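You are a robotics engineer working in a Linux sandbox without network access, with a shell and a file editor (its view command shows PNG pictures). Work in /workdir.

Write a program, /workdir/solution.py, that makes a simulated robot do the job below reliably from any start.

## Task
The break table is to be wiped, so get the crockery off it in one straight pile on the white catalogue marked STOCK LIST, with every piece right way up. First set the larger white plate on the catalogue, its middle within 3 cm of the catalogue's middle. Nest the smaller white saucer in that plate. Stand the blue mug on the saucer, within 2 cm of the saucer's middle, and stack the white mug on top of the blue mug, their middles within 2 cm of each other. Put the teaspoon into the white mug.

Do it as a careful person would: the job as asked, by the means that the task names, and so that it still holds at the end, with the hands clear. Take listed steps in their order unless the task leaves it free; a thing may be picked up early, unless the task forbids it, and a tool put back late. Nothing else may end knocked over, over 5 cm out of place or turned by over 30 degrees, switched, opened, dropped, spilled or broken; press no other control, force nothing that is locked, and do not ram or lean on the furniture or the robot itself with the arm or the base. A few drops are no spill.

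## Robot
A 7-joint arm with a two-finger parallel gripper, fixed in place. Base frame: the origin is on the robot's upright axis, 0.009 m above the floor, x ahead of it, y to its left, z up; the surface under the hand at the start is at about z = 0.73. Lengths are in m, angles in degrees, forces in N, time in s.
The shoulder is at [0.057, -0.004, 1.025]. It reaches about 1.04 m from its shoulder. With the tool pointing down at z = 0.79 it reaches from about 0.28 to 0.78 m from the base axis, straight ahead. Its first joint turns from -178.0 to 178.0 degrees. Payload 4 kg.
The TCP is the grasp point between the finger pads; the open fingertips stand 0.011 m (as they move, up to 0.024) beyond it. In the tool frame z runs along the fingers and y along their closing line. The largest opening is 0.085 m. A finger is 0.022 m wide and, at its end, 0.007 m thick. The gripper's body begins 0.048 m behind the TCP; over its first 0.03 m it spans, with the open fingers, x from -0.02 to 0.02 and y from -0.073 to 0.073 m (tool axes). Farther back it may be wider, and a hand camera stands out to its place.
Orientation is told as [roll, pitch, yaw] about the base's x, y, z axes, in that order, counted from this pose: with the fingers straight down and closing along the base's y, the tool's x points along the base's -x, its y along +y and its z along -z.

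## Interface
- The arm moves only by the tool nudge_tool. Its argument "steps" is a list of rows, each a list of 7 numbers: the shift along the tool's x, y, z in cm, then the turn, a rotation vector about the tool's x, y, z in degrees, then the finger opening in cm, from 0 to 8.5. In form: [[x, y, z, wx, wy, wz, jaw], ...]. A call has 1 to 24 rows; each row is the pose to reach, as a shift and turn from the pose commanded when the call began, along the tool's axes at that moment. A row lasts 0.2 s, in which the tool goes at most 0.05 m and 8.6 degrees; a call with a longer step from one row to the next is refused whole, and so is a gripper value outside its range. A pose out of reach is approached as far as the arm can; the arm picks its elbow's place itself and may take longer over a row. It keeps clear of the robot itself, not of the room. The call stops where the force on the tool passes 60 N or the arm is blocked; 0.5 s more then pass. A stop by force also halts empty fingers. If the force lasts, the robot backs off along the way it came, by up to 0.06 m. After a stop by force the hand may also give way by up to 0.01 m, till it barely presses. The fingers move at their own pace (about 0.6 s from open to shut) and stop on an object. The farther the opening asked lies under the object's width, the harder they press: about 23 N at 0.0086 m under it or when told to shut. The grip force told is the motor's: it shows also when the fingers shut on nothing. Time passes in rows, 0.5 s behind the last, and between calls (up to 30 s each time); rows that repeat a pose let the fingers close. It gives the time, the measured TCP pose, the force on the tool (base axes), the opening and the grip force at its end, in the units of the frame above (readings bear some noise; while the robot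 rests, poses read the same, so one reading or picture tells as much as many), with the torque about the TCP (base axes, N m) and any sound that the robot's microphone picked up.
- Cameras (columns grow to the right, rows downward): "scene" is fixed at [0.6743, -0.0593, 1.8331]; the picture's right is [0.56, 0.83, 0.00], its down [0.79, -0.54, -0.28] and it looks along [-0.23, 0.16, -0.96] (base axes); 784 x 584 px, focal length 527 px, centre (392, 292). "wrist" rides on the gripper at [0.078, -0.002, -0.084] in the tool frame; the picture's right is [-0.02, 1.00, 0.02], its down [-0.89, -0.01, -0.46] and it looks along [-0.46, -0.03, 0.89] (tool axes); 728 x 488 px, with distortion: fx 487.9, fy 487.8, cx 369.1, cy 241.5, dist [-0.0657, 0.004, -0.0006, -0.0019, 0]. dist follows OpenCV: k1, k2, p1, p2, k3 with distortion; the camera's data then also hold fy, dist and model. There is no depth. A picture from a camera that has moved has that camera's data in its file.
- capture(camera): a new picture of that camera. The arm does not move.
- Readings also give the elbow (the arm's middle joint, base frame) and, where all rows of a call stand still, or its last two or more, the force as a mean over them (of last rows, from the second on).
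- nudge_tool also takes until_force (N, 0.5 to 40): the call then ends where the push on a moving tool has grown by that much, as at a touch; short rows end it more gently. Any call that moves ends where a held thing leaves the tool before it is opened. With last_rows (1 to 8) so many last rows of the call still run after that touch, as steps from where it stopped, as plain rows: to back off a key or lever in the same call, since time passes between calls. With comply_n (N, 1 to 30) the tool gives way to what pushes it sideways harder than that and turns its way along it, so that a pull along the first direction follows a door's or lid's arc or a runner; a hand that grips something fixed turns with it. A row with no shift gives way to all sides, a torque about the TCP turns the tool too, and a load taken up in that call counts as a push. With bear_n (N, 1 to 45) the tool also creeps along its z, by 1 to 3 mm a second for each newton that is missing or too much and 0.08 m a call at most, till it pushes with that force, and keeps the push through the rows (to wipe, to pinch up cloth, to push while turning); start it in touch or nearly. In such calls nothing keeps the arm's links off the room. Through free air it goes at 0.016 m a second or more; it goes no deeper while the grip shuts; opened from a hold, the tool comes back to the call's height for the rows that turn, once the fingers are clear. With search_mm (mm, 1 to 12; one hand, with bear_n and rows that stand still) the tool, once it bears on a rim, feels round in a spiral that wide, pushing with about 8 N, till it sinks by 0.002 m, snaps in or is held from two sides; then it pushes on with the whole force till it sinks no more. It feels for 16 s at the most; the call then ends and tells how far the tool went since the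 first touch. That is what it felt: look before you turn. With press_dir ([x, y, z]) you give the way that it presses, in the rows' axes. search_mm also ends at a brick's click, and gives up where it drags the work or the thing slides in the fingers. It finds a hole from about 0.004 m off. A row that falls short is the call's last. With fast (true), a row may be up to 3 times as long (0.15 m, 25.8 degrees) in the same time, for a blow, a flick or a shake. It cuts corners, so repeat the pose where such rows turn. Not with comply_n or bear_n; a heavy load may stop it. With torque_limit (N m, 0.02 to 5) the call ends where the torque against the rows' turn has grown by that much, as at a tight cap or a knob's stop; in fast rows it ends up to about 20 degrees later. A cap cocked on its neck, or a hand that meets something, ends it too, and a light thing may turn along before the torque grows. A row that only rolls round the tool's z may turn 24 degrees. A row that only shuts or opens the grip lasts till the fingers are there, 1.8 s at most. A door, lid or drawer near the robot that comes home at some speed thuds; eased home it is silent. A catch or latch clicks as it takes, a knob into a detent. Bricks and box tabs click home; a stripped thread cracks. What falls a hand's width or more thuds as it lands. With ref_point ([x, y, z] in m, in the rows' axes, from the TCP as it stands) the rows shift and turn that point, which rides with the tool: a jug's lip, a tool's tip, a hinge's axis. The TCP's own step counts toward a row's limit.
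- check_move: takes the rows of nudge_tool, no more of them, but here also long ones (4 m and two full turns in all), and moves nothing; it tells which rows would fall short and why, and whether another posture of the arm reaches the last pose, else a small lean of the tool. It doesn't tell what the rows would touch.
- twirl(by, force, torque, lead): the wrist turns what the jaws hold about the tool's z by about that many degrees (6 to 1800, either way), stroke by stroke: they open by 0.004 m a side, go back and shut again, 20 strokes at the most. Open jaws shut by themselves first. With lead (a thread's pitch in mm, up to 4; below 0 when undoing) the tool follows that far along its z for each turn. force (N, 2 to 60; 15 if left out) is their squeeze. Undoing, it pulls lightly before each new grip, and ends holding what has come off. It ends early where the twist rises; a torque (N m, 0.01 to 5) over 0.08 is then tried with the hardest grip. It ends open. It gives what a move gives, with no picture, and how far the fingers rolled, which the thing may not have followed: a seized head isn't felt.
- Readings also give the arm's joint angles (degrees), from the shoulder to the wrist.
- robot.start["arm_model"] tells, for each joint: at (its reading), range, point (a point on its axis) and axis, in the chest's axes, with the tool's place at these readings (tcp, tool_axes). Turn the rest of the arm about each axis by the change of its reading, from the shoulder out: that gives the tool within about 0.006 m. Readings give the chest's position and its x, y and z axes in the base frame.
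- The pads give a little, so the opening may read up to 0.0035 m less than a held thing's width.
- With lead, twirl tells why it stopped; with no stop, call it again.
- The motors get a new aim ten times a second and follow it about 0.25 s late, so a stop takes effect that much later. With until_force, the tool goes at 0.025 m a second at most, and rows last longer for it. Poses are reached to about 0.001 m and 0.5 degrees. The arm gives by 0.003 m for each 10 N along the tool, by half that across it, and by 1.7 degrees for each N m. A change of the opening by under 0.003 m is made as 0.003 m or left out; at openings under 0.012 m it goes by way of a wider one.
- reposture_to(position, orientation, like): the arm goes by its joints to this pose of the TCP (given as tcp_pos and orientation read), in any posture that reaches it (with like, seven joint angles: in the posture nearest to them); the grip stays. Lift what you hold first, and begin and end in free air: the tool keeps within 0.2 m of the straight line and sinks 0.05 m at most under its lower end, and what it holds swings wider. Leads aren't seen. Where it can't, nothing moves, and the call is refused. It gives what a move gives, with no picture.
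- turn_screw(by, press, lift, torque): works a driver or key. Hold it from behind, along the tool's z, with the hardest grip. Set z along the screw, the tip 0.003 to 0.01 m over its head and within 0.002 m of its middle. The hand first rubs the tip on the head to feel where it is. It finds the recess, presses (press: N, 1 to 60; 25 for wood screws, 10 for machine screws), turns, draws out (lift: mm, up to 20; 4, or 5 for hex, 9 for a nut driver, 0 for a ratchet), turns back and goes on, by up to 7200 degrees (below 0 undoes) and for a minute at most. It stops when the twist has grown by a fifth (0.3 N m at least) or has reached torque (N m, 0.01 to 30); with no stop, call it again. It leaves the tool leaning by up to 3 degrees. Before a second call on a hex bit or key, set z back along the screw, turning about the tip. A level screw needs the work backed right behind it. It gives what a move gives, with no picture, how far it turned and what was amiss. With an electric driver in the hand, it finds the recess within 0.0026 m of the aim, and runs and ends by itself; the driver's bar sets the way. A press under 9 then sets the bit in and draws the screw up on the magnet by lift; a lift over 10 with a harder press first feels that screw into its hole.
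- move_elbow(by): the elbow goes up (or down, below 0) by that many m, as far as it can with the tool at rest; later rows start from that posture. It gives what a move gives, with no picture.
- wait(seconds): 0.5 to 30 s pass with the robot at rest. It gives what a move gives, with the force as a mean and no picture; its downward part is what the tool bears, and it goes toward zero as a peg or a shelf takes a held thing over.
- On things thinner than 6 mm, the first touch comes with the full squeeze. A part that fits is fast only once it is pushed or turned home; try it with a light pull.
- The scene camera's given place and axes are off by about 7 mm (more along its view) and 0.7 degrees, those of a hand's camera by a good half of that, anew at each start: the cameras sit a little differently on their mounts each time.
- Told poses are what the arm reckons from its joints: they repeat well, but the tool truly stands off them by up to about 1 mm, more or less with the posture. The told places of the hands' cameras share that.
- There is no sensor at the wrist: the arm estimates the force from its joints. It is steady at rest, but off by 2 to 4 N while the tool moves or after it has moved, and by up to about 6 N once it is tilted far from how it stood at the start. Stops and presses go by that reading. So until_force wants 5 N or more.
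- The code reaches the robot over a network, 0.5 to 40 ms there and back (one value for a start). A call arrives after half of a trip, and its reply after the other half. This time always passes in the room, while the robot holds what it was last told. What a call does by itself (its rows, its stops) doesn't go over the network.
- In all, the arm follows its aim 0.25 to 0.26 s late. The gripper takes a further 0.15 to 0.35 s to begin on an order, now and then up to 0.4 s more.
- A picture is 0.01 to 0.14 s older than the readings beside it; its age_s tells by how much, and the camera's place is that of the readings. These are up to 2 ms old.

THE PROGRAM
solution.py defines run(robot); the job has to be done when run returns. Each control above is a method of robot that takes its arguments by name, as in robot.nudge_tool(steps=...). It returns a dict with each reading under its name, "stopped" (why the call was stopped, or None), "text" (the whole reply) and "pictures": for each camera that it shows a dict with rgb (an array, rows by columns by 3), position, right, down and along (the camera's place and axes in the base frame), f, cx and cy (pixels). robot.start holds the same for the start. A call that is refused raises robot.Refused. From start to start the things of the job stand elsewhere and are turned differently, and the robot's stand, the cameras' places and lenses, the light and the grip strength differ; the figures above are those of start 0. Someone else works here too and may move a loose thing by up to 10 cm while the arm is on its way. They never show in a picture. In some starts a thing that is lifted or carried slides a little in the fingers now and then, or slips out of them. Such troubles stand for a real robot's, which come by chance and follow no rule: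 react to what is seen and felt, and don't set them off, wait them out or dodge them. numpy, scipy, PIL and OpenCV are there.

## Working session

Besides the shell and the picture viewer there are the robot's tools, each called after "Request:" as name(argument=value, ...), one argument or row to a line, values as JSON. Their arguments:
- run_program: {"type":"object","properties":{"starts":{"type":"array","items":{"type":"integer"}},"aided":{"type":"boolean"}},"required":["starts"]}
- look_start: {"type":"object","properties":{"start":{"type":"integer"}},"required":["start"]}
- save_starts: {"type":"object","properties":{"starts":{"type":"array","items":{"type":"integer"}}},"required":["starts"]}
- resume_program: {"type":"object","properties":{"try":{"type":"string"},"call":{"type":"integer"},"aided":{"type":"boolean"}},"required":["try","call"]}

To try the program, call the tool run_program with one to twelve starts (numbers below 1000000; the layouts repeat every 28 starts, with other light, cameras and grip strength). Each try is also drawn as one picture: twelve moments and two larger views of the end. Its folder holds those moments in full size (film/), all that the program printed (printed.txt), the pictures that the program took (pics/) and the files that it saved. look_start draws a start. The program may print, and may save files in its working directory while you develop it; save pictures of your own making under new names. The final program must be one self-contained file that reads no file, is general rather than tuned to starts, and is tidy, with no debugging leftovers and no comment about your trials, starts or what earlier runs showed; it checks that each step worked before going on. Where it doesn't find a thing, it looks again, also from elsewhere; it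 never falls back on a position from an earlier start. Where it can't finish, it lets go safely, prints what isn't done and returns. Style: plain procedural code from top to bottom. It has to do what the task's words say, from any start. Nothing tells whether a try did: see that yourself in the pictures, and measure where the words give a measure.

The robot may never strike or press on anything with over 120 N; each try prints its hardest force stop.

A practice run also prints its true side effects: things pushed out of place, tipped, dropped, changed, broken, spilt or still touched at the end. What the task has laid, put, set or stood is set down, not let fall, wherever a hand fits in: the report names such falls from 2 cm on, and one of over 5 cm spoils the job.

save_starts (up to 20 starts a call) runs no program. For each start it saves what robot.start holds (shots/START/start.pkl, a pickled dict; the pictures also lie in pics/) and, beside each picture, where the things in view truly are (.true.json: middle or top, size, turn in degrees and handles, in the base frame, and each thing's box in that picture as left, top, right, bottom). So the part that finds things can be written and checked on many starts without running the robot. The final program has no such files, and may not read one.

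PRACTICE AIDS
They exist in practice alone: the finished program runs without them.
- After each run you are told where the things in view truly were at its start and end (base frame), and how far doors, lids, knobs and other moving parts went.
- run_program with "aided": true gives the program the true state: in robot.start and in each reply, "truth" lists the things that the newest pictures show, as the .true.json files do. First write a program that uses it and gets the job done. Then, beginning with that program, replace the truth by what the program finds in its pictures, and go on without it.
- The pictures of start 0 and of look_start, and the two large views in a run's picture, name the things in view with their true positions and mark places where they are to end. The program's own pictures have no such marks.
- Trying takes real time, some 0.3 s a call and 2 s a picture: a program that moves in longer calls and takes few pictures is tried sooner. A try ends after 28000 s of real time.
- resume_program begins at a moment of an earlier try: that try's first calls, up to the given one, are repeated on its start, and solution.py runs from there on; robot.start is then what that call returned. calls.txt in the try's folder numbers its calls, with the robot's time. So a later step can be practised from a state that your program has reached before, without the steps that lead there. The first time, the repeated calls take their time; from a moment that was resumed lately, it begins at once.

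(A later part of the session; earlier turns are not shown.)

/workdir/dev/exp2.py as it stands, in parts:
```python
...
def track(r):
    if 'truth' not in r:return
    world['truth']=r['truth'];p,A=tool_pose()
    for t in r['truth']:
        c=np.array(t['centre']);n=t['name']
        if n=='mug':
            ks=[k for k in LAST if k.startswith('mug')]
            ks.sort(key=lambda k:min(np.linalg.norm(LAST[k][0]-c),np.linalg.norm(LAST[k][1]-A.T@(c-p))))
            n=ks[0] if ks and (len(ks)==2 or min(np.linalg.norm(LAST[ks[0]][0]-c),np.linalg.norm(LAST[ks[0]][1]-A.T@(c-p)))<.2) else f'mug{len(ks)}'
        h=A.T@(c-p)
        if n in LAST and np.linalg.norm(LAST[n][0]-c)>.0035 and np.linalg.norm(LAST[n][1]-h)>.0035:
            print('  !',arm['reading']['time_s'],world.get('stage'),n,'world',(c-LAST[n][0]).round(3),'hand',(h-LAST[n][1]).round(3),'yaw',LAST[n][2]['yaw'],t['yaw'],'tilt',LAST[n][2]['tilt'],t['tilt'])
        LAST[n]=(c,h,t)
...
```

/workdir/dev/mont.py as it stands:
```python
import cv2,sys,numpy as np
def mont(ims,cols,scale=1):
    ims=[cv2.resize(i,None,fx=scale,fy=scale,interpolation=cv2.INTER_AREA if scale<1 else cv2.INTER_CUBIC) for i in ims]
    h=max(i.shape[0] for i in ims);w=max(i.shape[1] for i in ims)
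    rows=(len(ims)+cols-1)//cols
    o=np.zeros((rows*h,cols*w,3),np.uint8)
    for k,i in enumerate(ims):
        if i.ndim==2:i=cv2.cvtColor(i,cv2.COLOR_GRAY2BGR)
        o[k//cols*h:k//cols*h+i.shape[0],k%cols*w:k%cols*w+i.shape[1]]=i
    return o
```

Request:
run_program(
  starts=[1,2,3,4,5,6,7,8],
  aided=true,
)

```text
start 1: the program ran to its end; ended at 165 s after 74 calls; force stops 0; side effects: none; picture: runs/006_start1/film.png
truly, at the start (base frame, m): side plate middle [0.668, -0.077, 0.845], turned -84.0 degrees; stock catalogue middle [0.661, 0.345, 0.795], turned -76.0 degrees; saucer middle [0.411, 0.581, 0.843], turned -84.0 degrees; mug middle [0.412, 0.563, 0.787], turned -84.0 degrees; mug middle [0.67, -0.094, 0.787], turned -84.0 degrees; teaspoon middle [0.52, 0.119, 0.747], turned -151.0 degrees
truly, at the end (base frame, m): side plate middle [0.661, 0.345, 0.812], turned -78.0 degrees; stock catalogue middle [0.661, 0.345, 0.796], turned -76.0 degrees; saucer middle [0.659, 0.344, 0.818], turned -128.0 degrees; mug middle [0.652, 0.328, 0.862], turned -113.0 degrees; mug middle [0.676, 0.339, 0.953], turned -17.0 degrees; teaspoon middle [0.677, 0.356, 0.976], turned -148.0 degrees

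start 2: the program ran to its end; ended at 166 s after 74 calls; force stops 0; side effects: none; picture: runs/006_start2/film.png
truly, at the start (base frame, m): side plate middle [0.727, -0.456, 0.86], turned -89.0 degrees; stock catalogue middle [0.758, -0.026, 0.809], turned -81.0 degrees; saucer middle [0.525, 0.237, 0.859], turned -89.0 degrees; mug middle [0.525, 0.219, 0.802], turned -89.0 degrees; mug middle [0.727, -0.474, 0.802], turned -89.0 degrees; teaspoon middle [0.522, -0.277, 0.76], turned 40.0 degrees; marker box middle [0.743, -0.047, 0.779], turned -81.0 degrees
truly, at the end (base frame, m): side plate middle [0.747, -0.024, 0.827], turned -72.0 degrees; stock catalogue middle [0.758, -0.026, 0.81], turned -81.0 degrees; saucer middle [0.746, -0.024, 0.833], turned -102.0 degrees; mug middle [0.733, -0.038, 0.878], turned -133.0 degrees; mug middle [0.757, -0.039, 0.971], turned -52.0 degrees; teaspoon middle [0.769, -0.026, 0.994], turned 178.0 degrees

start 3: the program ran to its end; ended at 81 s after 35 calls; force stops 0; side effects: mug tipped; mug was dropped, not set down; mug was let fall 6 cm into its place; picture: runs/006_start3/film.png
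truly, at the start (base frame, m): side plate middle [0.675, -0.174, 0.83], turned -85.0 degrees; stock catalogue middle [0.673, 0.237, 0.781], turned -77.0 degrees; saucer middle [0.432, 0.47, 0.828], turned -85.0 degrees; mug middle [0.433, 0.452, 0.774], turned -85.0 degrees; mug middle [0.677, -0.192, 0.774], turned -85.0 degrees; teaspoon middle [0.455, -0.087, 0.734], turned -76.0 degrees
truly, at the end (base frame, m): side plate middle [0.673, 0.237, 0.797], turned -47.0 degrees; stock catalogue middle [0.673, 0.237, 0.782], turned -77.0 degrees; saucer middle [0.672, 0.238, 0.804], turned -116.0 degrees; mug middle [0.499, 0.437, 0.769], turned -62.0 degrees; mug middle [0.677, -0.192, 0.774], turned -85.0 degrees; teaspoon middle [0.455, -0.087, 0.734], turned -76.0 degrees; pencil box middle [0.591, 0.535, 0.753], turned -91.0 degrees; empty snack jar middle [0.992, 0.039, 0.847], turned -88.0 degrees; marker pen middle [0.851, -0.054, 0.736], turned -63.0 degrees; card box middle [1.043, 0.255, 0.763], turned -86.0 degrees; marker pen middle [0.701, 0.619, 0.736], turned -23.0 degrees

start 4: the program ran to its end; ended at 157 s after 74 calls; force stops 0; side effects: none; picture: runs/006_start4/film.png
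truly, at the start (base frame, m): side plate middle [0.637, -0.061, 0.868], turned -86.0 degrees; stock catalogue middle [0.643, 0.372, 0.816], turned -78.0 degrees; saucer middle [0.394, 0.622, 0.866], turned -86.0 degrees; mug middle [0.395, 0.604, 0.809], turned -86.0 degrees; mug middle [0.638, -0.079, 0.809], turned -86.0 degrees; teaspoon middle [0.537, 0.144, 0.767], turned -158.0 degrees
truly, at the end (base frame, m): side plate middle [0.643, 0.371, 0.834], turned -64.0 degrees; stock catalogue middle [0.643, 0.372, 0.818], turned -78.0 degrees; saucer middle [0.642, 0.371, 0.84], turned -100.0 degrees; mug middle [0.634, 0.354, 0.885], turned -115.0 degrees; mug middle [0.66, 0.367, 0.979], turned -12.0 degrees; teaspoon middle [0.537, 0.144, 0.767], turned -158.0 degrees

start 5: the program ran to its end; ended at 178 s after 74 calls; force stops 0; side effects: none; picture: runs/006_start5/film.png
truly, at the start (base frame, m): side plate middle [0.644, -0.26, 0.836], turned -96.0 degrees; stock catalogue middle [0.722, 0.154, 0.786], turned -88.0 degrees; saucer middle [0.525, 0.436, 0.835], turned -96.0 degrees; mug middle [0.523, 0.418, 0.779], turned -96.0 degrees; mug middle [0.642, -0.278, 0.779], turned -96.0 degrees; teaspoon middle [0.568, -0.057, 0.738], turned -16.0 degrees; marker box middle [0.705, 0.136, 0.756], turned -88.0 degrees
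truly, at the end (base frame, m): side plate middle [0.723, 0.153, 0.803], turned -60.0 degrees; stock catalogue middle [0.722, 0.154, 0.787], turned -88.0 degrees; saucer middle [0.722, 0.154, 0.81], turned -111.0 degrees; mug middle [0.712, 0.14, 0.853], turned -126.0 degrees; mug middle [0.737, 0.143, 0.944], turned -38.0 degrees; teaspoon middle [0.743, 0.159, 0.967], turned -168.0 degrees

start 6: the program ran to its end; ended at 158 s after 74 calls; force stops 0; side effects: none; picture: runs/006_start6/film.png
truly, at the start (base frame, m): side plate middle [0.688, -0.095, 0.865], turned -83.0 degrees; stock catalogue middle [0.674, 0.334, 0.813], turned -75.0 degrees; saucer middle [0.415, 0.57, 0.863], turned -83.0 degrees; mug middle [0.417, 0.552, 0.806], turned -83.0 degrees; mug middle [0.69, -0.113, 0.806], turned -83.0 degrees; teaspoon middle [0.527, 0.121, 0.765], turned 150.0 degrees
truly, at the end (base frame, m): side plate middle [0.675, 0.333, 0.831], turned -47.0 degrees; stock catalogue middle [0.673, 0.334, 0.815], turned -75.0 degrees; saucer middle [0.674, 0.334, 0.837], turned -113.0 degrees; mug middle [0.666, 0.318, 0.882], turned -112.0 degrees; mug middle [0.69, 0.328, 0.974], turned -21.0 degrees; teaspoon middle [0.524, 0.118, 0.765], turned 156.0 degrees

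start 7: the program ran to its end; ended at 172 s after 80 calls; force stops 0; side effects: none; picture: runs/006_start7/film.png
truly, at the start (base frame, m): side plate middle [0.679, -0.355, 0.818], turned -91.0 degrees; stock catalogue middle [0.719, 0.052, 0.769], turned -83.0 degrees; saucer middle [0.505, 0.307, 0.816], turned -91.0 degrees; mug middle [0.504, 0.29, 0.762], turned -91.0 degrees; teaspoon middle [0.557, -0.234, 0.723], turned -104.0 degrees
truly, at the end (base frame, m): side plate middle [0.718, 0.053, 0.785], turned -73.0 degrees; stock catalogue middle [0.719, 0.052, 0.77], turned -83.0 degrees; saucer middle [0.719, 0.053, 0.791], turned -108.0 degrees; mug middle [0.709, 0.04, 0.834], turned -125.0 degrees; mug middle [0.733, 0.043, 0.922], turned -41.0 degrees; teaspoon middle [0.556, -0.23, 0.723], turned -103.0 degrees

start 8: the program crashed; ended at 147 s after 66 calls; force stops 0; side effects: spoon is still touched; picture: runs/006_start8/film.png
truly, at the start (base frame, m): side plate middle [0.704, 0.009, 0.828], turned -83.0 degrees; stock catalogue middle [0.69, 0.419, 0.779], turned -75.0 degrees; saucer middle [0.443, 0.644, 0.827], turned -83.0 degrees; mug middle [0.445, 0.626, 0.772], turned -83.0 degrees; mug middle [0.706, -0.008, 0.772], turned -83.0 degrees; teaspoon middle [0.597, 0.22, 0.733], turned -9.0 degrees
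truly, at the end (base frame, m): side plate middle [0.663, 0.386, 0.796], turned -66.0 degrees; stock catalogue middle [0.69, 0.418, 0.78], turned -75.0 degrees; saucer middle [0.664, 0.387, 0.802], turned -96.0 degrees; mug middle [0.658, 0.372, 0.845], turned -112.0 degrees; mug middle [0.681, 0.383, 0.934], turned -17.0 degrees; teaspoon middle [0.595, 0.22, 1.13], turned -9.0 degrees
                                                                                                                                                                                                                                                                                                                                                                                                                                                                                                                                                                                                                                                                                                                                                                                                                                                                                                                                                                                                                                                                                                                                                                                                                                              
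Traceback (most recent call last):
  File "solution.py", line 355, in run
    spoon(mugc(t))
    ~~~~~^^^^^^^^^
  File "solution.py", line 343, in spoon
    k,q=best_route([R],0,[],.03);reposture(R[0],q);rep('over');tr('spoon');glide([R[1]]);snap('spoonover');snap('spoonover','scene')
                                 ~~~~~~~~~^^^^^^^^
  File "solution.py", line 263, in reposture
    _rep(*a);track(arm['reading'])
    ~~~~^^^^
  File "solution.py", line 239, in reposture
    arm["reading"] = arm["robot"].reposture_to(position=pose[0].tolist(), orientation=angles.tolist(),
                     ~~~~~~~~~~~~~~~~~~~~~~~~~^^^^^^^^^^^^^^^^^^^^^^^^^^^^^^^^^^^^^^^^^^^^^^^^^^^^^^^^
Refused: it found no way there; nothing moved
```

```bash
cd /workdir; for d in $(ls -d runs/* | tail -8); do echo $d; grep -E '^  [!#]' $d/printed.txt | tr -s ' ' | grep -v 'after low\|after open\|after touch'; done
```

```text
runs/006_start1
 # plate 24 0.027 tilt 3 0.0053 28.0
 ! 26.3 after lift marker pen world [-0.148 0.689 0. ] hand [0.59 0.152 0.355] yaw -55.0 -70.0 tilt 0 0
 ! 26.3 after over marker pen world [ 0.148 -0.689 0. ] hand [-0.59 -0.152 -0.355] yaw -70.0 -55.0 tilt 0 0
 ! 26.3 after over marker pen world [-0.148 0.689 0. ] hand [0.59 0.152 0.355] yaw -55.0 -70.0 tilt 0 0
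 ! 26.3 after over marker pen world [ 0.148 -0.689 0. ] hand [-0.59 -0.152 -0.355] yaw -70.0 -55.0 tilt 0 0
 ! 26.3 after over marker pen world [-0.148 0.689 0. ] hand [0.59 0.152 0.355] yaw -55.0 -70.0 tilt 0 0
 ! 28.6 after over marker pen world [ 0.148 -0.689 0. ] hand [-0.588 -0.115 -0.361] yaw -70.0 -55.0 tilt 0 0
 ! 28.6 after over marker pen world [-0.148 0.689 0. ] hand [0.588 0.192 0.337] yaw -55.0 -70.0 tilt 0 0
 # placed [0. 0.] 0
 ! 41.9 after back marker pen world [-0.148 0.689 0. ] hand [ 0.092 -0.071 0.257] yaw -55.0 -70.0 tilt 0 0
 # saucer 20 0.024 tilt 2 0.0032 26.1
 ! 53.5 after lift marker pen world [ 0.148 -0.689 0. ] hand [-0.095 -0.082 -0.237] yaw -70.0 -55.0 tilt 0 0
 ! 53.5 after lift marker pen world [-0.148 0.689 0. ] hand [0.589 0.131 0.364] yaw -55.0 -70.0 tilt 0 0
 ! 53.5 after over marker pen world [ 0.148 -0.689 0. ] hand [-0.589 -0.131 -0.364] yaw -70.0 -55.0 tilt 0 0
 ! 53.5 after over marker pen world [-0.148 0.689 0. ] hand [0.589 0.131 0.364] yaw -55.0 -70.0 tilt 0 0
 ! 53.5 after over marker pen world [ 0.148 -0.689 0. ] hand [-0.589 -0.131 -0.364] yaw -70.0 -55.0 tilt 0 0
 ! 53.5 after over marker pen world [-0.148 0.689 0. ] hand [0.589 0.131 0.364] yaw -55.0 -70.0 tilt 0 0
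 ! 55.5 after over marker pen world [ 0.148 -0.689 0. ] hand [-0.592 -0.102 -0.363] yaw -70.0 -55.0 tilt 0 0
 ! 55.5 after over marker pen world [-0.148 0.689 0. ] hand [0.589 0.174 0.345] yaw -55.0 -70.0 tilt 0 0
 # placed [-0.002 -0.001] 0
 ! 70.6 after back marker pen world [-0.148 0.689 0. ] hand [0.371 0.272 0.335] yaw -55.0 -70.0 tilt 0 0
 # blue tilt 1 0.0792
 ! 83.4 after lift marker pen world [ 0.148 -0.689 0. ] hand [-0.182 0.669 -0.126] yaw -70.0 -55.0 tilt 0 0
 ! 83.4 after over marker pen world [-0.148 0.689 0. ] hand [ 0.182 -0.669 0.126] yaw -55.0 -70.0 tilt 0 0
 ! 83.4 after over marker pen world [ 0.148 -0.689 0. ] hand [-0.182 0.669 -0.126] yaw -70.0 -55.0 tilt 0 0
 ! 83.4 after over marker pen world [-0.148 0.689 0. ] hand [ 0.182 -0.669 0.126] yaw -55.0 -70.0 tilt 0 0
 ! 83.4 after over marker pen world [ 0.148 -0.689 0. ] hand [-0.182 0.669 -0.126] yaw -70.0 -55.0 tilt 0 0
 ! 85.2 after over marker pen world [-0.148 0.689 0. ] hand [ 0.196 -0.668 0.105] yaw -55.0 -70.0 tilt 0 0
 ! 85.2 after over marker pen world [ 0.148 -0.689 0. ] hand [-0.183 0.669 -0.126] yaw -70.0 -55.0 tilt 0 0
 # placed [0. 0.001 0. ] 0
 ! 100.5 after back marker pen world [ 0.213 -0.087 0. ] hand [ 0.183 -0.059 0.127] yaw -55.0 42.0 tilt 0 0
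 ! 102.8 after pre marker pen world [-0.213 0.087 0. ] hand [-0.149 0.059 -0.175] yaw 42.0 -55.0 tilt 0 0
 ! 102.8 after pre marker pen world [ 0.213 -0.087 0. ] hand [ 0.182 -0.057 0.128] yaw -55.0 42.0 tilt 0 0
 ! 104.6 after at marker pen world [-0.213 0.087 0. ] hand [-0.182 0.057 -0.128] yaw 42.0 -55.0 tilt 0 0
 ! 104.6 after at marker pen world [ 0.213 -0.087 0. ] hand [ 0.182 -0.058 0.129] yaw -55.0 42.0 tilt 0 0
 ! 107.9 after shut marker pen world [-0.213 0.087 0. ] hand [-0.298 0.058 0.039] yaw 42.0 -55.0 tilt 0 0
 # white tilt 1 0.0785
 ! 112.5 after lift marker pen world [-0.148 0.689 0. ] hand [ 0.095 -0.148 0.062] yaw -55.0 -70.0 tilt 0 0
 ! 114.3 after over marker pen world [ 0.148 -0.689 0. ] hand [-0.181 0.67 -0.123] yaw -70.0 -55.0 tilt 0 0
 # placed [-0. -0. -0.003] 0
 # table touch 0.023499999999999965
 # spoon 2 0.0079
 ! 158.8 after in marker pen world [-0.148 0.689 0. ] hand [-0.381 -0.54 0.195] yaw -55.0 -70.0 tilt 0 0
 # spoon [ 0.018 0.012 -0.025] 66
runs/006_start2
 ! 14.7 after shut side plate world [-0.002 0.001 0.027] hand [ 0. -0.009 0.004] yaw -89.0 -89.0 tilt 0 8
 # plate 30 0.02 tilt 8 0.0048 24.6
 ! 19.2 after lift marker pen world [-0.009 0.688 0. ] hand [ 0.209 -0.04 -0.06 ] yaw -62.0 -68.0 tilt 0 0
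 ! 19.2 after lift marker pen world [ 0.009 -0.688 0. ] hand [-0.655 0.106 0.182] yaw -68.0 -62.0 tilt 0 0
 ! 19.2 after over marker pen world [-0.009 0.688 0. ] hand [ 0.655 -0.106 -0.182] yaw -62.0 -68.0 tilt 0 0
 ! 19.2 after over marker pen world [ 0.009 -0.688 0. ] hand [-0.655 0.106 0.182] yaw -68.0 -62.0 tilt 0 0
 ! 19.2 after over marker pen world [-0.009 0.688 0. ] hand [ 0.655 -0.106 -0.182] yaw -62.0 -68.0 tilt 0 0
 ! 19.2 after over marker pen world [ 0.009 -0.688 0. ] hand [-0.655 0.106 0.182] yaw -68.0 -62.0 tilt 0 0
 ! 22.1 after over marker pen world [-0.009 0.688 0. ] hand [ 0.656 -0.069 -0.202] yaw -62.0 -68.0 tilt 0 0
 ! 22.1 after over marker pen world [ 0.009 -0.688 0. ] hand [-0.655 0.108 0.181] yaw -68.0 -62.0 tilt 0 0
 # placed [-0.011 0.002] 0
 ! 44.7 after shut saucer world [-0.002 0. 0.029] hand [-0. -0.006 0.002] yaw -89.0 -89.0 tilt 1 7
 # saucer 25 0.024 tilt 7 0.0032 22.8
 ! 48.6 after lift marker pen world [ 0.009 -0.688 0. ] hand [-0.583 0.156 0.33 ] yaw -68.0 -62.0 tilt 0 0
 ! 48.6 after over marker pen world [-0.009 0.688 0. ] hand [ 0.583 -0.156 -0.33 ] yaw -62.0 -68.0 tilt 0 0
 ! 48.6 after over marker pen world [ 0.009 -0.688 0. ] hand [-0.583 0.156 0.33 ] yaw -68.0 -62.0 tilt 0 0
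 ! 48.6 after over marker pen world [-0.009 0.688 0. ] hand [ 0.583 -0.156 -0.33 ] yaw -62.0 -68.0 tilt 0 0
 ! 48.6 after over marker pen world [ 0.009 -0.688 0. ] hand [-0.583 0.156 0.33 ] yaw -68.0 -62.0 tilt 0 0
 ! 50.6 after over marker pen world [-0.009 0.688 0. ] hand [ 0.586 -0.122 -0.345] yaw -62.0 -68.0 tilt 0 0
 ! 50.6 after over marker pen world [ 0.009 -0.688 0. ] hand [-0.583 0.166 0.327] yaw -68.0 -62.0 tilt 0 0
 # placed [-0.001 0. ] 0
 # blue tilt 0 0.0797
 ! 79.3 after lift marker pen world [ 0.009 -0.688 0. ] hand [-0.153 0.17 -0.107] yaw -68.0 -62.0 tilt 0 0
 ! 79.3 after lift marker pen world [-0.009 0.688 0. ] hand [-0.026 -0.687 -0.017] yaw -62.0 -68.0 tilt 0 0
 ! 79.3 after over marker pen world [ 0.009 -0.688 0. ] hand [0.026 0.687 0.017] yaw -68.0 -62.0 tilt 0 0
 ! 79.3 after over marker pen world [-0.009 0.688 0. ] hand [-0.026 -0.687 -0.017] yaw -62.0 -68.0 tilt 0 0
 ! 79.3 after over marker pen world [ 0.009 -0.688 0. ] hand [0.026 0.687 0.017] yaw -68.0 -62.0 tilt 0 0
 ! 79.3 after over marker pen world [-0.009 0.688 0. ] hand [-0.026 -0.687 -0.017] yaw -62.0 -68.0 tilt 0 0
 ! 81.0 after over marker pen world [ 0.009 -0.688 0. ] hand [0.039 0.686 0. ] yaw -68.0 -62.0 tilt 0 0
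 ! 81.0 after over marker pen world [-0.009 0.688 0. ] hand [-0.026 -0.687 -0.018] yaw -62.0 -68.0 tilt 0 0
 # placed [-0.001 -0.001 0. ] 0
 ! 93.5 after back marker pen world [ 0.009 -0.688 0. ] hand [-0.097 0.194 0.034] yaw -68.0 -62.0 tilt 0 0
 # white tilt 1 0.0792
 # placed [ 0.001 0. -0.003] 1
 # table touch 0.023499999999999965
 # spoon 1 0.008
 # spoon [ 0.023 -0.001 -0.026] 67
runs/006_start3
 ! 14.1 after pre marker pen world [ 0.152 -0.127 0. ] hand [0.022 0.08 0.18 ] yaw -63.0 86.0 tilt 0 0
 ! 15.6 after at marker pen world [-0.152 0.127 0. ] hand [-0.022 -0.084 -0.18 ] yaw 86.0 -63.0 tilt 0 0
 ! 15.6 after at marker pen world [ 0.152 -0.127 0. ] hand [0.022 0.078 0.181] yaw -63.0 86.0 tilt 0 0
 ! 17.5 after shut marker pen world [-0.152 0.127 0. ] hand [-0.023 -0.107 -0.162] yaw 86.0 -63.0 tilt 0 0
 ! 17.5 after shut marker pen world [ 0.152 -0.127 0. ] hand [0.02 0.083 0.179] yaw -63.0 86.0 tilt 0 0
 # plate 24 0.027 tilt 3 0.0048 37.8
 ! 21.7 after lift marker pen world [-0.302 0.8 0. ] hand [ 0.152 -0.113 -0.241] yaw 86.0 -23.0 tilt 0 0
 ! 21.7 after lift marker pen world [ 0.15 -0.673 0. ] hand [-0.642 0.1 0.231] yaw -23.0 -63.0 tilt 0 0
 ! 21.7 after over marker pen world [-0.15 0.673 0. ] hand [ 0.642 -0.1 -0.231] yaw -63.0 -23.0 tilt 0 0
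 ! 21.7 after over marker pen world [ 0.15 -0.673 0. ] hand [-0.642 0.1 0.231] yaw -23.0 -63.0 tilt 0 0
 ! 21.7 after over marker pen world [-0.15 0.673 0. ] hand [ 0.642 -0.1 -0.231] yaw -63.0 -23.0 tilt 0 0
 ! 21.7 after over marker pen world [ 0.15 -0.673 0. ] hand [-0.642 0.1 0.231] yaw -23.0 -63.0 tilt 0 0
 ! 23.7 after over marker pen world [-0.15 0.673 0. ] hand [ 0.642 -0.056 -0.241] yaw -63.0 -23.0 tilt 0 0
 ! 23.7 after over marker pen world [ 0.15 -0.673 0. ] hand [-0.642 0.125 0.218] yaw -23.0 -63.0 tilt 0 0
 # placed [0. 0.] 0
 # saucer 20 0.024 tilt 1 0.0032 36.1
 ! 49.1 after lift marker pen world [ 0.15 -0.673 0. ] hand [-0.642 0.085 0.237] yaw -23.0 -63.0 tilt 0 0
 ! 49.1 after over marker pen world [-0.15 0.673 0. ] hand [ 0.642 -0.085 -0.237] yaw -63.0 -23.0 tilt 0 0
 ! 49.1 after over marker pen world [ 0.15 -0.673 0. ] hand [-0.642 0.085 0.237] yaw -23.0 -63.0 tilt 0 0
 ! 49.1 after over marker pen world [-0.15 0.673 0. ] hand [ 0.642 -0.085 -0.237] yaw -63.0 -23.0 tilt 0 0
 ! 49.1 after over marker pen world [ 0.15 -0.673 0. ] hand [-0.642 0.085 0.237] yaw -23.0 -63.0 tilt 0 0
 ! 51.1 after over marker pen world [-0.15 0.673 0. ] hand [ 0.639 -0.046 -0.238] yaw -63.0 -23.0 tilt 0 0
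 ! 51.1 after over marker pen world [ 0.15 -0.673 0. ] hand [-0.642 0.115 0.225] yaw -23.0 -63.0 tilt 0 0
 # placed [-0.001 0.001] 0
 ! 68.8 after back marker pen world [-0.15 0.673 0. ] hand [0.331 0.064 0.05 ] yaw -63.0 -23.0 tilt 0 0
 ! 77.3 after shut mug0 world [ 0.062 -0.011 -0.002] hand [-0.037 0.055 0.106] yaw -85.0 -60.0 tilt 0 47
 ! 77.3 after shut pencil box world [0.005 0.001 0. ] hand [-0.057 0.002 0.09 ] yaw -92.0 -91.0 tilt 0 0
 ! STOP after shut stopped in row 9: the held thing left the tool; the commanded pose is now the measured one
 # blue tilt 47 0.0036
 ! 81.2 after lift mug0 world [ 0.004 -0.004 -0.003] hand [-0.091 -0.316 -0.055] yaw -60.0 -62.0 tilt 47 52
 ! 81.2 after lift marker pen world [ 0.15 -0.673 0. ] hand [-0.183 0.218 -0.126] yaw -23.0 -63.0 tilt 0 0
 ! 81.2 after lift marker pen world [-0.15 0.673 0. ] hand [ 0.084 -0.682 0.06 ] yaw -63.0 -23.0 tilt 0 0
 ! 81.2 after over marker pen world [ 0.15 -0.673 0. ] hand [-0.084 0.682 -0.06 ] yaw -23.0 -63.0 tilt 0 0
 ! 81.2 after over marker pen world [-0.15 0.673 0. ] hand [ 0.084 -0.682 0.06 ] yaw -63.0 -23.0 tilt 0 0
 ! 81.2 after over marker pen world [ 0.15 -0.673 0. ] hand [-0.084 0.682 -0.06 ] yaw -23.0 -63.0 tilt 0 0
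 ! 81.2 after over marker pen world [-0.15 0.673 0. ] hand [ 0.084 -0.682 0.06 ] yaw -63.0 -23.0 tilt 0 0
 # lost
runs/006_start4
 # plate 24 0.027 tilt 4 0.0048 38.9
 ! 21.3 after over marker pen world [-0.064 0.644 0. ] hand [-0.353 -0.26 0.476] yaw -68.0 -29.0 tilt 0 0
 # placed [ 0. -0.001] 0
 ! 41.5 after pre marker pen world [-0.064 0.644 0. ] hand [-0.16 -0.318 0.327] yaw -68.0 -29.0 tilt 0 0
 # saucer 20 0.024 tilt 1 0.0036 36.9
 ! 49.2 after lift marker pen world [ 0.064 -0.644 0. ] hand [ 0.24 0.1 -0.269] yaw -29.0 -68.0 tilt 0 0
 ! 49.2 after lift marker pen world [-0.064 0.644 0. ] hand [-0.632 -0.047 0.13 ] yaw -68.0 -29.0 tilt 0 0
 ! 49.2 after over marker pen world [ 0.064 -0.644 0. ] hand [ 0.632 0.047 -0.13 ] yaw -29.0 -68.0 tilt 0 0
 ! 49.2 after over marker pen world [-0.064 0.644 0. ] hand [-0.632 -0.047 0.13 ] yaw -68.0 -29.0 tilt 0 0
 ! 49.2 after over marker pen world [ 0.064 -0.644 0. ] hand [ 0.632 0.047 -0.13 ] yaw -29.0 -68.0 tilt 0 0
 ! 49.2 after over marker pen world [-0.064 0.644 0. ] hand [-0.632 -0.047 0.13 ] yaw -68.0 -29.0 tilt 0 0
 ! 51.2 after over marker pen world [ 0.064 -0.644 0. ] hand [ 0.632 -0.007 -0.134] yaw -29.0 -68.0 tilt 0 0
 ! 51.2 after over marker pen world [-0.064 0.644 0. ] hand [-0.632 -0.064 0.122] yaw -68.0 -29.0 tilt 0 0
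 # placed [-0.001 0. ] 0
 # blue tilt 0 0.0808
 ! 78.6 after lift marker pen world [ 0.064 -0.644 0. ] hand [-0.232 0.091 -0.16 ] yaw -29.0 -68.0 tilt 0 0
 ! 78.6 after lift marker pen world [-0.064 0.644 0. ] hand [ 0.245 -0.575 0.166] yaw -68.0 -29.0 tilt 0 0
 ! 78.6 after over marker pen world [ 0.064 -0.644 0. ] hand [-0.245 0.575 -0.166] yaw -29.0 -68.0 tilt 0 0
 ! 78.6 after over marker pen world [-0.064 0.644 0. ] hand [ 0.245 -0.575 0.166] yaw -68.0 -29.0 tilt 0 0
 ! 78.6 after over marker pen world [ 0.064 -0.644 0. ] hand [-0.245 0.575 -0.166] yaw -29.0 -68.0 tilt 0 0
 ! 78.6 after over marker pen world [-0.064 0.644 0. ] hand [ 0.245 -0.575 0.166] yaw -68.0 -29.0 tilt 0 0
 ! 80.3 after over marker pen world [ 0.064 -0.644 0. ] hand [-0.234 0.575 -0.186] yaw -29.0 -68.0 tilt 0 0
 ! 80.3 after over marker pen world [-0.064 0.644 0. ] hand [ 0.245 -0.576 0.165] yaw -68.0 -29.0 tilt 0 0
 # placed [-0. -0. 0.] 0
 ! 95.0 after back marker pen world [ 0.064 -0.644 0. ] hand [-0.226 0.074 -0.056] yaw -29.0 -68.0 tilt 0 0
 # white tilt 1 0.0808
 ! 109.4 after lift marker pen world [-0.064 0.644 0. ] hand [ 0.244 -0.575 0.169] yaw -68.0 -29.0 tilt 0 0
 ! 109.4 after over marker pen world [ 0.064 -0.644 0. ] hand [-0.244 0.575 -0.169] yaw -29.0 -68.0 tilt 0 0
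 ! 109.4 after over marker pen world [-0.064 0.644 0. ] hand [ 0.244 -0.575 0.169] yaw -68.0 -29.0 tilt 0 0
 ! 109.4 after over marker pen world [ 0.064 -0.644 0. ] hand [-0.244 0.575 -0.169] yaw -29.0 -68.0 tilt 0 0
 ! 109.4 after over marker pen world [-0.064 0.644 0. ] hand [ 0.244 -0.575 0.169] yaw -68.0 -29.0 tilt 0 0
 ! 111.2 after over marker pen world [ 0.064 -0.644 0. ] hand [-0.23 0.575 -0.186] yaw -29.0 -68.0 tilt 0 0
 ! 111.2 after over marker pen world [-0.064 0.644 0. ] hand [ 0.244 -0.575 0.169] yaw -68.0 -29.0 tilt 0 0
 # placed [ 0. 0. -0.004] 1
 # table touch 0.04289999999999994
 # spoon 0 0.0
 ! 152.0 after in marker pen world [-0.064 0.644 0. ] hand [ 0.076 -0.576 0.285] yaw -68.0 -29.0 tilt 0 0
 # spoon [-0.105 -0.227 -0.261] 0
runs/006_start5
 ! 17.9 after shut side plate world [-0.001 0.002 0.026] hand [-0.001 -0.008 0.004] yaw -96.0 -96.0 tilt 0 7
 # plate 30 0.02 tilt 7 0.0047 33.4
 # placed [ 0.001 -0.001] 0
 ! 48.1 after shut saucer world [-0.001 0.001 0.031] hand [ 0.001 -0.007 0.002] yaw -96.0 -96.0 tilt 1 7
 # saucer 25 0.024 tilt 7 0.0031 31.2
 # placed [-0.001 0.001] 0
 # blue tilt 0 0.0793
 ! 82.5 after lift marker pen world [ 0.126 -0.786 0. ] hand [-0.151 0.328 -0.107] yaw -11.0 -105.0 tilt 0 0
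 # placed [0.001 0.001 0. ] 0
 # white tilt 0 0.0785
 ! 113.1 after lift mug1 world [ 0.095 0.423 -0.005] hand [-0.004 -0. 0.003] yaw -95.0 -38.0 tilt 0 1
 # placed [ 0. -0. -0.003] 1
 ! 137.1 after back marker pen world [ 0.126 -0.786 0. ] hand [-0.431 0.341 -0.167] yaw -11.0 -105.0 tilt 0 0
 # table touch 0.023399999999999976
 # spoon 1 0.0083
 # spoon [ 0.02 0.005 -0.026] 65
runs/006_start6
 # plate 20 0.027 tilt 2 0.0048 24.1
 ! 19.2 after lift marker pen world [-0.247 0.786 0. ] hand [ 0.237 -0.05 -0.145] yaw -29.0 3.0 tilt 0 0
 # placed [ 0. -0.001] 0
 ! 42.9 after shut saucer world [-0.003 -0.002 0.019] hand [-0. -0.009 0.004] yaw -83.0 -83.0 tilt 1 13
 # saucer 30 0.02 tilt 13 0.0028 20.9
 # placed [0. 0.001] 0
 # blue tilt 0 0.0808
 # placed [-0.001 0.001 0. ] 0
 ! 91.5 after back marker pen world [ 0.247 -0.786 0. ] hand [-0.116 0.209 0.095] yaw 3.0 -29.0 tilt 0 0
 ! 93.7 after back marker pen world [ 0.176 -0.052 0. ] hand [ 0.144 -0.053 0.1 ] yaw -29.0 22.0 tilt 0 0
 ! 96.0 after pre marker pen world [-0.176 0.052 0. ] hand [-0.112 0.056 -0.146] yaw 22.0 -29.0 tilt 0 0
 ! 96.0 after pre marker pen world [ 0.176 -0.052 0. ] hand [ 0.144 -0.053 0.101] yaw -29.0 22.0 tilt 0 0
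 ! 97.5 after at marker pen world [-0.176 0.052 0. ] hand [-0.144 0.053 -0.102] yaw 22.0 -29.0 tilt 0 0
 ! 97.5 after at marker pen world [ 0.176 -0.052 0. ] hand [ 0.144 -0.053 0.101] yaw -29.0 22.0 tilt 0 0
 ! 100.9 after shut marker pen world [-0.176 0.052 0. ] hand [-0.263 0.052 0.067] yaw 22.0 -29.0 tilt 0 0
 # white tilt 0 0.0788
 # placed [-0. -0.001 -0.004] 1
 # table touch 0.02400000000000002
 ! 130.7 after backoff teaspoon world [-0.002 -0.003 0. ] hand [-0.001 0.004 0.002] yaw 150.0 155.0 tilt 0 2
 ! STOP after shut stopped in row 4: the held thing left the tool; the commanded pose is now the measured one
 # spoon 0 0.0
 # spoon [-0.149 -0.217 -0.258] 0
runs/006_start7
 ! 11.9 after pre marker pen world [ 0.191 -0.02 0. ] hand [0.121 0.075 0.129] yaw -21.0 20.0 tilt 0 0
 ! 13.7 after at marker pen world [-0.191 0.02 0. ] hand [-0.12 -0.077 -0.129] yaw 20.0 -21.0 tilt 0 0
 ! 13.7 after at marker pen world [ 0.191 -0.02 0. ] hand [0.12 0.075 0.13 ] yaw -21.0 20.0 tilt 0 0
 ! 15.6 after shut side plate world [-0.002 0.002 0.025] hand [-0. -0.009 0.004] yaw -91.0 -92.0 tilt 0 8
 ! 15.6 after shut marker pen world [-0.191 0.02 0. ] hand [-0.122 -0.105 -0.108] yaw 20.0 -21.0 tilt 0 0
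 # plate 30 0.02 tilt 8 0.0043 36.2
 ! 19.9 after lift marker pen world [-0.047 0.693 0. ] hand [ 0.187 -0.077 -0.134] yaw -21.0 -38.0 tilt 0 0
 # placed [0. 0.001] 0
 ! 44.1 after shut saucer world [-0.002 0. 0.031] hand [ 0.001 -0.005 0.002] yaw -91.0 -91.0 tilt 0 7
 # saucer 25 0.024 tilt 7 0.0037 35.2
 ! 47.8 after lift saucer world [ 0.219 -0.257 -0.001] hand [-0. -0.001 0.006] yaw -91.0 -107.0 tilt 7 6
 ! 49.9 after over marker pen world [ 0.047 -0.693 0. ] hand [-0.606 0.157 0.3 ] yaw -38.0 -21.0 tilt 0 0
 # placed [0. 0.001] 0
 ! 70.2 after back mug0 world [ 0.023 -0.05 0. ] hand [ 0.081 0.053 -0.14 ] yaw -91.0 -91.0 tilt 0 0
 ! 72.8 after pre mug0 world [ 0.017 -0.04 0. ] hand [-0.095 -0.014 0.129] yaw -90.0 -91.0 tilt 0 0
 # blue tilt 1 0.0753
 ! 88.9 after lift marker pen world [ 0.047 -0.693 0. ] hand [-0.01 0.694 -0.008] yaw -38.0 -21.0 tilt 0 0
 ! 88.9 after over marker pen world [-0.047 0.693 0. ] hand [ 0.01 -0.694 0.008] yaw -21.0 -38.0 tilt 0 0
 ! 88.9 after over marker pen world [ 0.047 -0.693 0. ] hand [-0.01 0.694 -0.008] yaw -38.0 -21.0 tilt 0 0
 ! 88.9 after over marker pen world [-0.047 0.693 0. ] hand [ 0.01 -0.694 0.008] yaw -21.0 -38.0 tilt 0 0
 ! 88.9 after over marker pen world [ 0.047 -0.693 0. ] hand [-0.01 0.694 -0.008] yaw -38.0 -21.0 tilt 0 0
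 ! 90.8 after over marker pen world [-0.047 0.693 0. ] hand [ 0.026 -0.695 -0.012] yaw -21.0 -38.0 tilt 0 0
 ! 90.8 after over marker pen world [ 0.047 -0.693 0. ] hand [-0.01 0.694 -0.007] yaw -38.0 -21.0 tilt 0 0
 # placed [-0. -0. 0.] 0
 ! 106.1 after back marker pen world [ 0.191 -0.02 0. ] hand [ 0.123 -0.12 0.086] yaw -21.0 20.0 tilt 0 0
 ! 108.4 after pre marker pen world [-0.191 0.02 0. ] hand [-0.089 0.122 -0.135] yaw 20.0 -21.0 tilt 0 0
 ! 108.4 after pre marker pen world [ 0.191 -0.02 0. ] hand [ 0.123 -0.12 0.086] yaw -21.0 20.0 tilt 0 0
 ! 110.4 after at marker pen world [-0.191 0.02 0. ] hand [-0.123 0.12 -0.085] yaw 20.0 -21.0 tilt 0 0
 ! 110.4 after at marker pen world [ 0.191 -0.02 0. ] hand [ 0.123 -0.12 0.086] yaw -21.0 20.0 tilt 0 0
 ! 113.7 after shut marker pen world [-0.191 0.02 0. ] hand [-0.237 0.12 0.076] yaw 20.0 -21.0 tilt 0 0
 ! 113.7 after shut marker pen world [ 0.191 -0.02 0. ] hand [ 0.123 -0.12 0.086] yaw -21.0 20.0 tilt 0 0
 # white tilt 0 0.076
 ! 118.2 after lift marker pen world [-0.238 0.713 0. ] hand [-0.102 -0.055 -0.071] yaw 20.0 -38.0 tilt 0 0
 # placed [ 0.001 0. -0.003] 0
 ! 138.0 after back marker pen world [ 0.047 -0.693 0. ] hand [ 0.039 0.622 -0.264] yaw -38.0 -21.0 tilt 0 0
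 # table touch 0.0232
 # spoon 0 0.0077
 ! 149.3 after lift teaspoon world [ 0. 0.004 -0.036] hand [ 0.005 -0.002 0.204] yaw -105.0 -103.0 tilt 0 5
 ! STOP after lift stopped in row 7: the held thing left the tool; the commanded pose is now the measured one
 ! 160.7 after over marker pen world [-0.047 0.693 0. ] hand [-0.21 -0.621 -0.052] yaw -21.0 -38.0 tilt 0 0
 # spoon [-0.164 -0.284 -0.246] 5
runs/006_start8
 # plate 20 0.027 tilt 2 0.0045 29.6
 # placed [-0.021 -0.028] 11
 ! 35.9 after back side plate world [-0.006 -0.006 -0.009] hand [ 0.002 -0.203 0.089] yaw -66.0 -67.0 tilt 11 0
 ! 42.1 after back marker pen world [-0.204 0.75 0. ] hand [0.263 0.179 0.356] yaw -57.0 -34.0 tilt 0 0
 ! 47.7 after shut saucer world [-0.002 -0.004 0.019] hand [-0. -0.006 0.002] yaw -84.0 -83.0 tilt 2 13
 # saucer 30 0.02 tilt 13 0.0031 27.4
 ! 51.6 after lift marker pen world [ 0.204 -0.75 0. ] hand [-0.263 -0.192 -0.304] yaw -34.0 -57.0 tilt 0 0
 # placed [0.001 0.002] 0
 ! 69.4 after back marker pen world [-0.204 0.75 0. ] hand [0.42 0.208 0.319] yaw -57.0 -34.0 tilt 0 0
 # blue tilt 0 0.0773
 ! 81.7 after lift marker pen world [ 0.204 -0.75 0. ] hand [-0.216 0.278 -0.147] yaw -34.0 -57.0 tilt 0 0
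 ! 83.5 after over marker pen world [-0.204 0.75 0. ] hand [ 0.2 -0.739 0.136] yaw -57.0 -34.0 tilt 0 0
 # placed [0.001 0.001 0.001] 0
 # white tilt 0 0.0756
 # placed [-0. -0. -0.003] 1
 # table touch 0.023700000000000054
 # spoon 5 0.0081
```

```bash
cd /workdir; sed -i "s/c=np.array(t\['centre'\]);n=t\['name'\]/c=np.array(t['centre']);n=t['name']\n        if n=='marker pen':continue/" dev/exp2.py; grep -v 'marker pen' runs/006_start3/printed.txt | tail -17 | head -12 | cut -c1-170; echo; grep -v 'marker pen' runs/006_start8/printed.txt | sed -n 14,23p | cut -c1-150;echo;  grep -v 'marker pen' runs/006_start2/printed.txt | sed -n 15,23p | cut -c1-150; echo; grep -v 'marker pen' runs/006_start6/printed.txt | grep -A6 '^table' | cut -c1-150;  grep -B3 '^table' runs/006_start4/printed.txt | cut -c1-150; python3 - <<'E'
import sys,pickle,glob;sys.path.insert(0,'dev')
from mont import *
f=cv2.imread('runs/006_start3/film.png')
ims=[cv2.resize(f[600:1000,50:590],(650,488))]
for s,tags in((1,['spoonpre','spoonshut','spoonover']),(6,['spoonshut'])):
    P=pickle.load(open(f'runs/006_start{s}/p.pkl','rb'))
    ims+=[p['cam']['rgb'][:488,:728,::-1] for p in P if p['tag'] in tags]
cv2.imwrite('dev/a.png',mont(ims,3,.75))
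E
```

```text
pre 70.9 [0.4322, 0.469, 0.8616] F [0.5, -0.8, -0.2] o 0.0853 0.1 False 
    mug [0.433, 0.452, 0.774] -85.0 tilt 0 [0.727, 0.82]
at 73.2 [0.4311, 0.4705, 0.8021] F [0.7, -1.1, 0.0] o 0.0853 0.1 False 
    mug [0.433, 0.452, 0.774] -85.0 tilt 0 [0.727, 0.82]
shut 75.0 [0.4314, 0.4705, 0.8024] F [1.0, -1.2, -0.1] o 0.0773 39.6 False 
    mug [0.433, 0.452, 0.774] -85.0 tilt 0 [0.727, 0.82]
  ! 77.3 after shut mug0 world [ 0.062 -0.011 -0.002] hand [-0.037  0.055  0.106] yaw -85.0 -60.0 tilt 0 47
  ! 77.3 after shut pencil box world [0.005 0.001 0.   ] hand [-0.057  0.002  0.09 ] yaw -92.0 -91.0 tilt 0 0
  ! STOP after shut stopped in row 9: the held thing left the tool; the commanded pose is now the measured one
lift 77.3 [0.4314, 0.4687, 0.908] F [-0.4, -1.3, -1.4] o 0.0036 2.9 True 
    mug [0.495, 0.441, 0.772] -60.0 tilt 47 [0.691, 0.853]
  # blue tilt 47 0.0036

    plate [0.69, 0.419, 0.87] -65.0 tilt 2 [0.856, 0.883]
low 25.9 [0.631, 0.3498, 0.8299] F [-3.8, 2.0, -4.1] o 0.0045 29.8 False 
touch 29.3 [0.6309, 0.3505, 0.8121] F [-0.5, 1.3, -2.0] o 0.0045 28.6 True 
    plate [0.69, 0.419, 0.8] -65.0 tilt 4 [0.78, 0.819]
open 31.4 [0.6324, 0.3519, 0.8161] F [-0.9, -0.2, -0.6] o 0.016 1.1 False 
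    plate [0.691, 0.42, 0.799] -65.0 tilt 3 [0.782, 0.816]
  ! 33.5 after open side plate world [-0.022 -0.029  0.006] hand [-0.002 -0.01   0.015] yaw -65.0 -66.0 tilt 3 11
back 33.5 [0.6027, 0.3177, 0.8379] F [-1.3, 0.6, -2.4] o 0.016 0.7 False 
    plate [0.669, 0.391, 0.805] -66.0 tilt 11 [0.772, 0.838]
  # placed [-0.021 -0.028] 11

    plate [0.759, -0.025, 0.89] -72.0 tilt 7 [0.863, 0.917]
low 22.1 [0.6613, 0.0029, 0.871] F [-1.7, 0.4, -3.4] o 0.0048 25.0 False 
  ! 26.1 after low side plate world [ 0.001  0.    -0.017] hand [ 0.     0.004 -0.001] yaw -72.0 -72.0 tilt 8 5
touch 26.1 [0.6612, 0.0031, 0.8489] F [-0.4, 0.6, 0.8] o 0.0048 24.8 True 
    plate [0.759, -0.027, 0.831] -72.0 tilt 5 [0.81, 0.852]
open 28.7 [0.663, 0.0021, 0.8504] F [-1.5, 0.8, -1.0] o 0.016 0.9 False 
    plate [0.76, -0.027, 0.829] -72.0 tilt 3 [0.813, 0.845]
  ! 30.8 after open side plate world [-0.013  0.003 -0.002] hand [-0.001 -0.009  0.041] yaw -72.0 -72.0 tilt 3 0
back 30.8 [0.6215, 0.0149, 0.877] F [-1.0, 0.7, -1.2] o 0.016 0.0 False 

table 128.4 [0.5647, 0.0979, 0.782] F [-0.7, 0.3, -0.1] o 0.0304 0.0 True 
  # table touch 0.02400000000000002
backoff 129.2 [0.5651, 0.0979, 0.7853] F [-1.2, 0.9, -1.7] o 0.0304 0.1 False 
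  ! 130.7 after backoff teaspoon world [-0.002 -0.003  0.   ] hand [-0.001  0.004  0.002] yaw 150.0 155.0 tilt 0 2
shut 130.7 [0.5658, 0.0978, 0.7876] F [-0.2, 0.6, 3.9] o 0.0 16.4 False 
    spoon [0.525, 0.118, 0.765] 155.0 tilt 2 [0.757, 0.773]
  ! STOP after shut stopped in row 4: the held thing left the tool; the commanded pose is now the measured one
    spoon [0.537, 0.144, 0.767] -158.0 tilt 0 [0.76, 0.775]
pre 127.2 [0.5772, 0.1616, 0.8033] F [-5.6, -1.2, 5.1] o 0.03 1.2 False 
    spoon [0.537, 0.144, 0.767] -158.0 tilt 0 [0.76, 0.775]
table 128.4 [0.5777, 0.1606, 0.8029] F [-3.0, -1.0, -1.5] o 0.0296 0.0 True 
```

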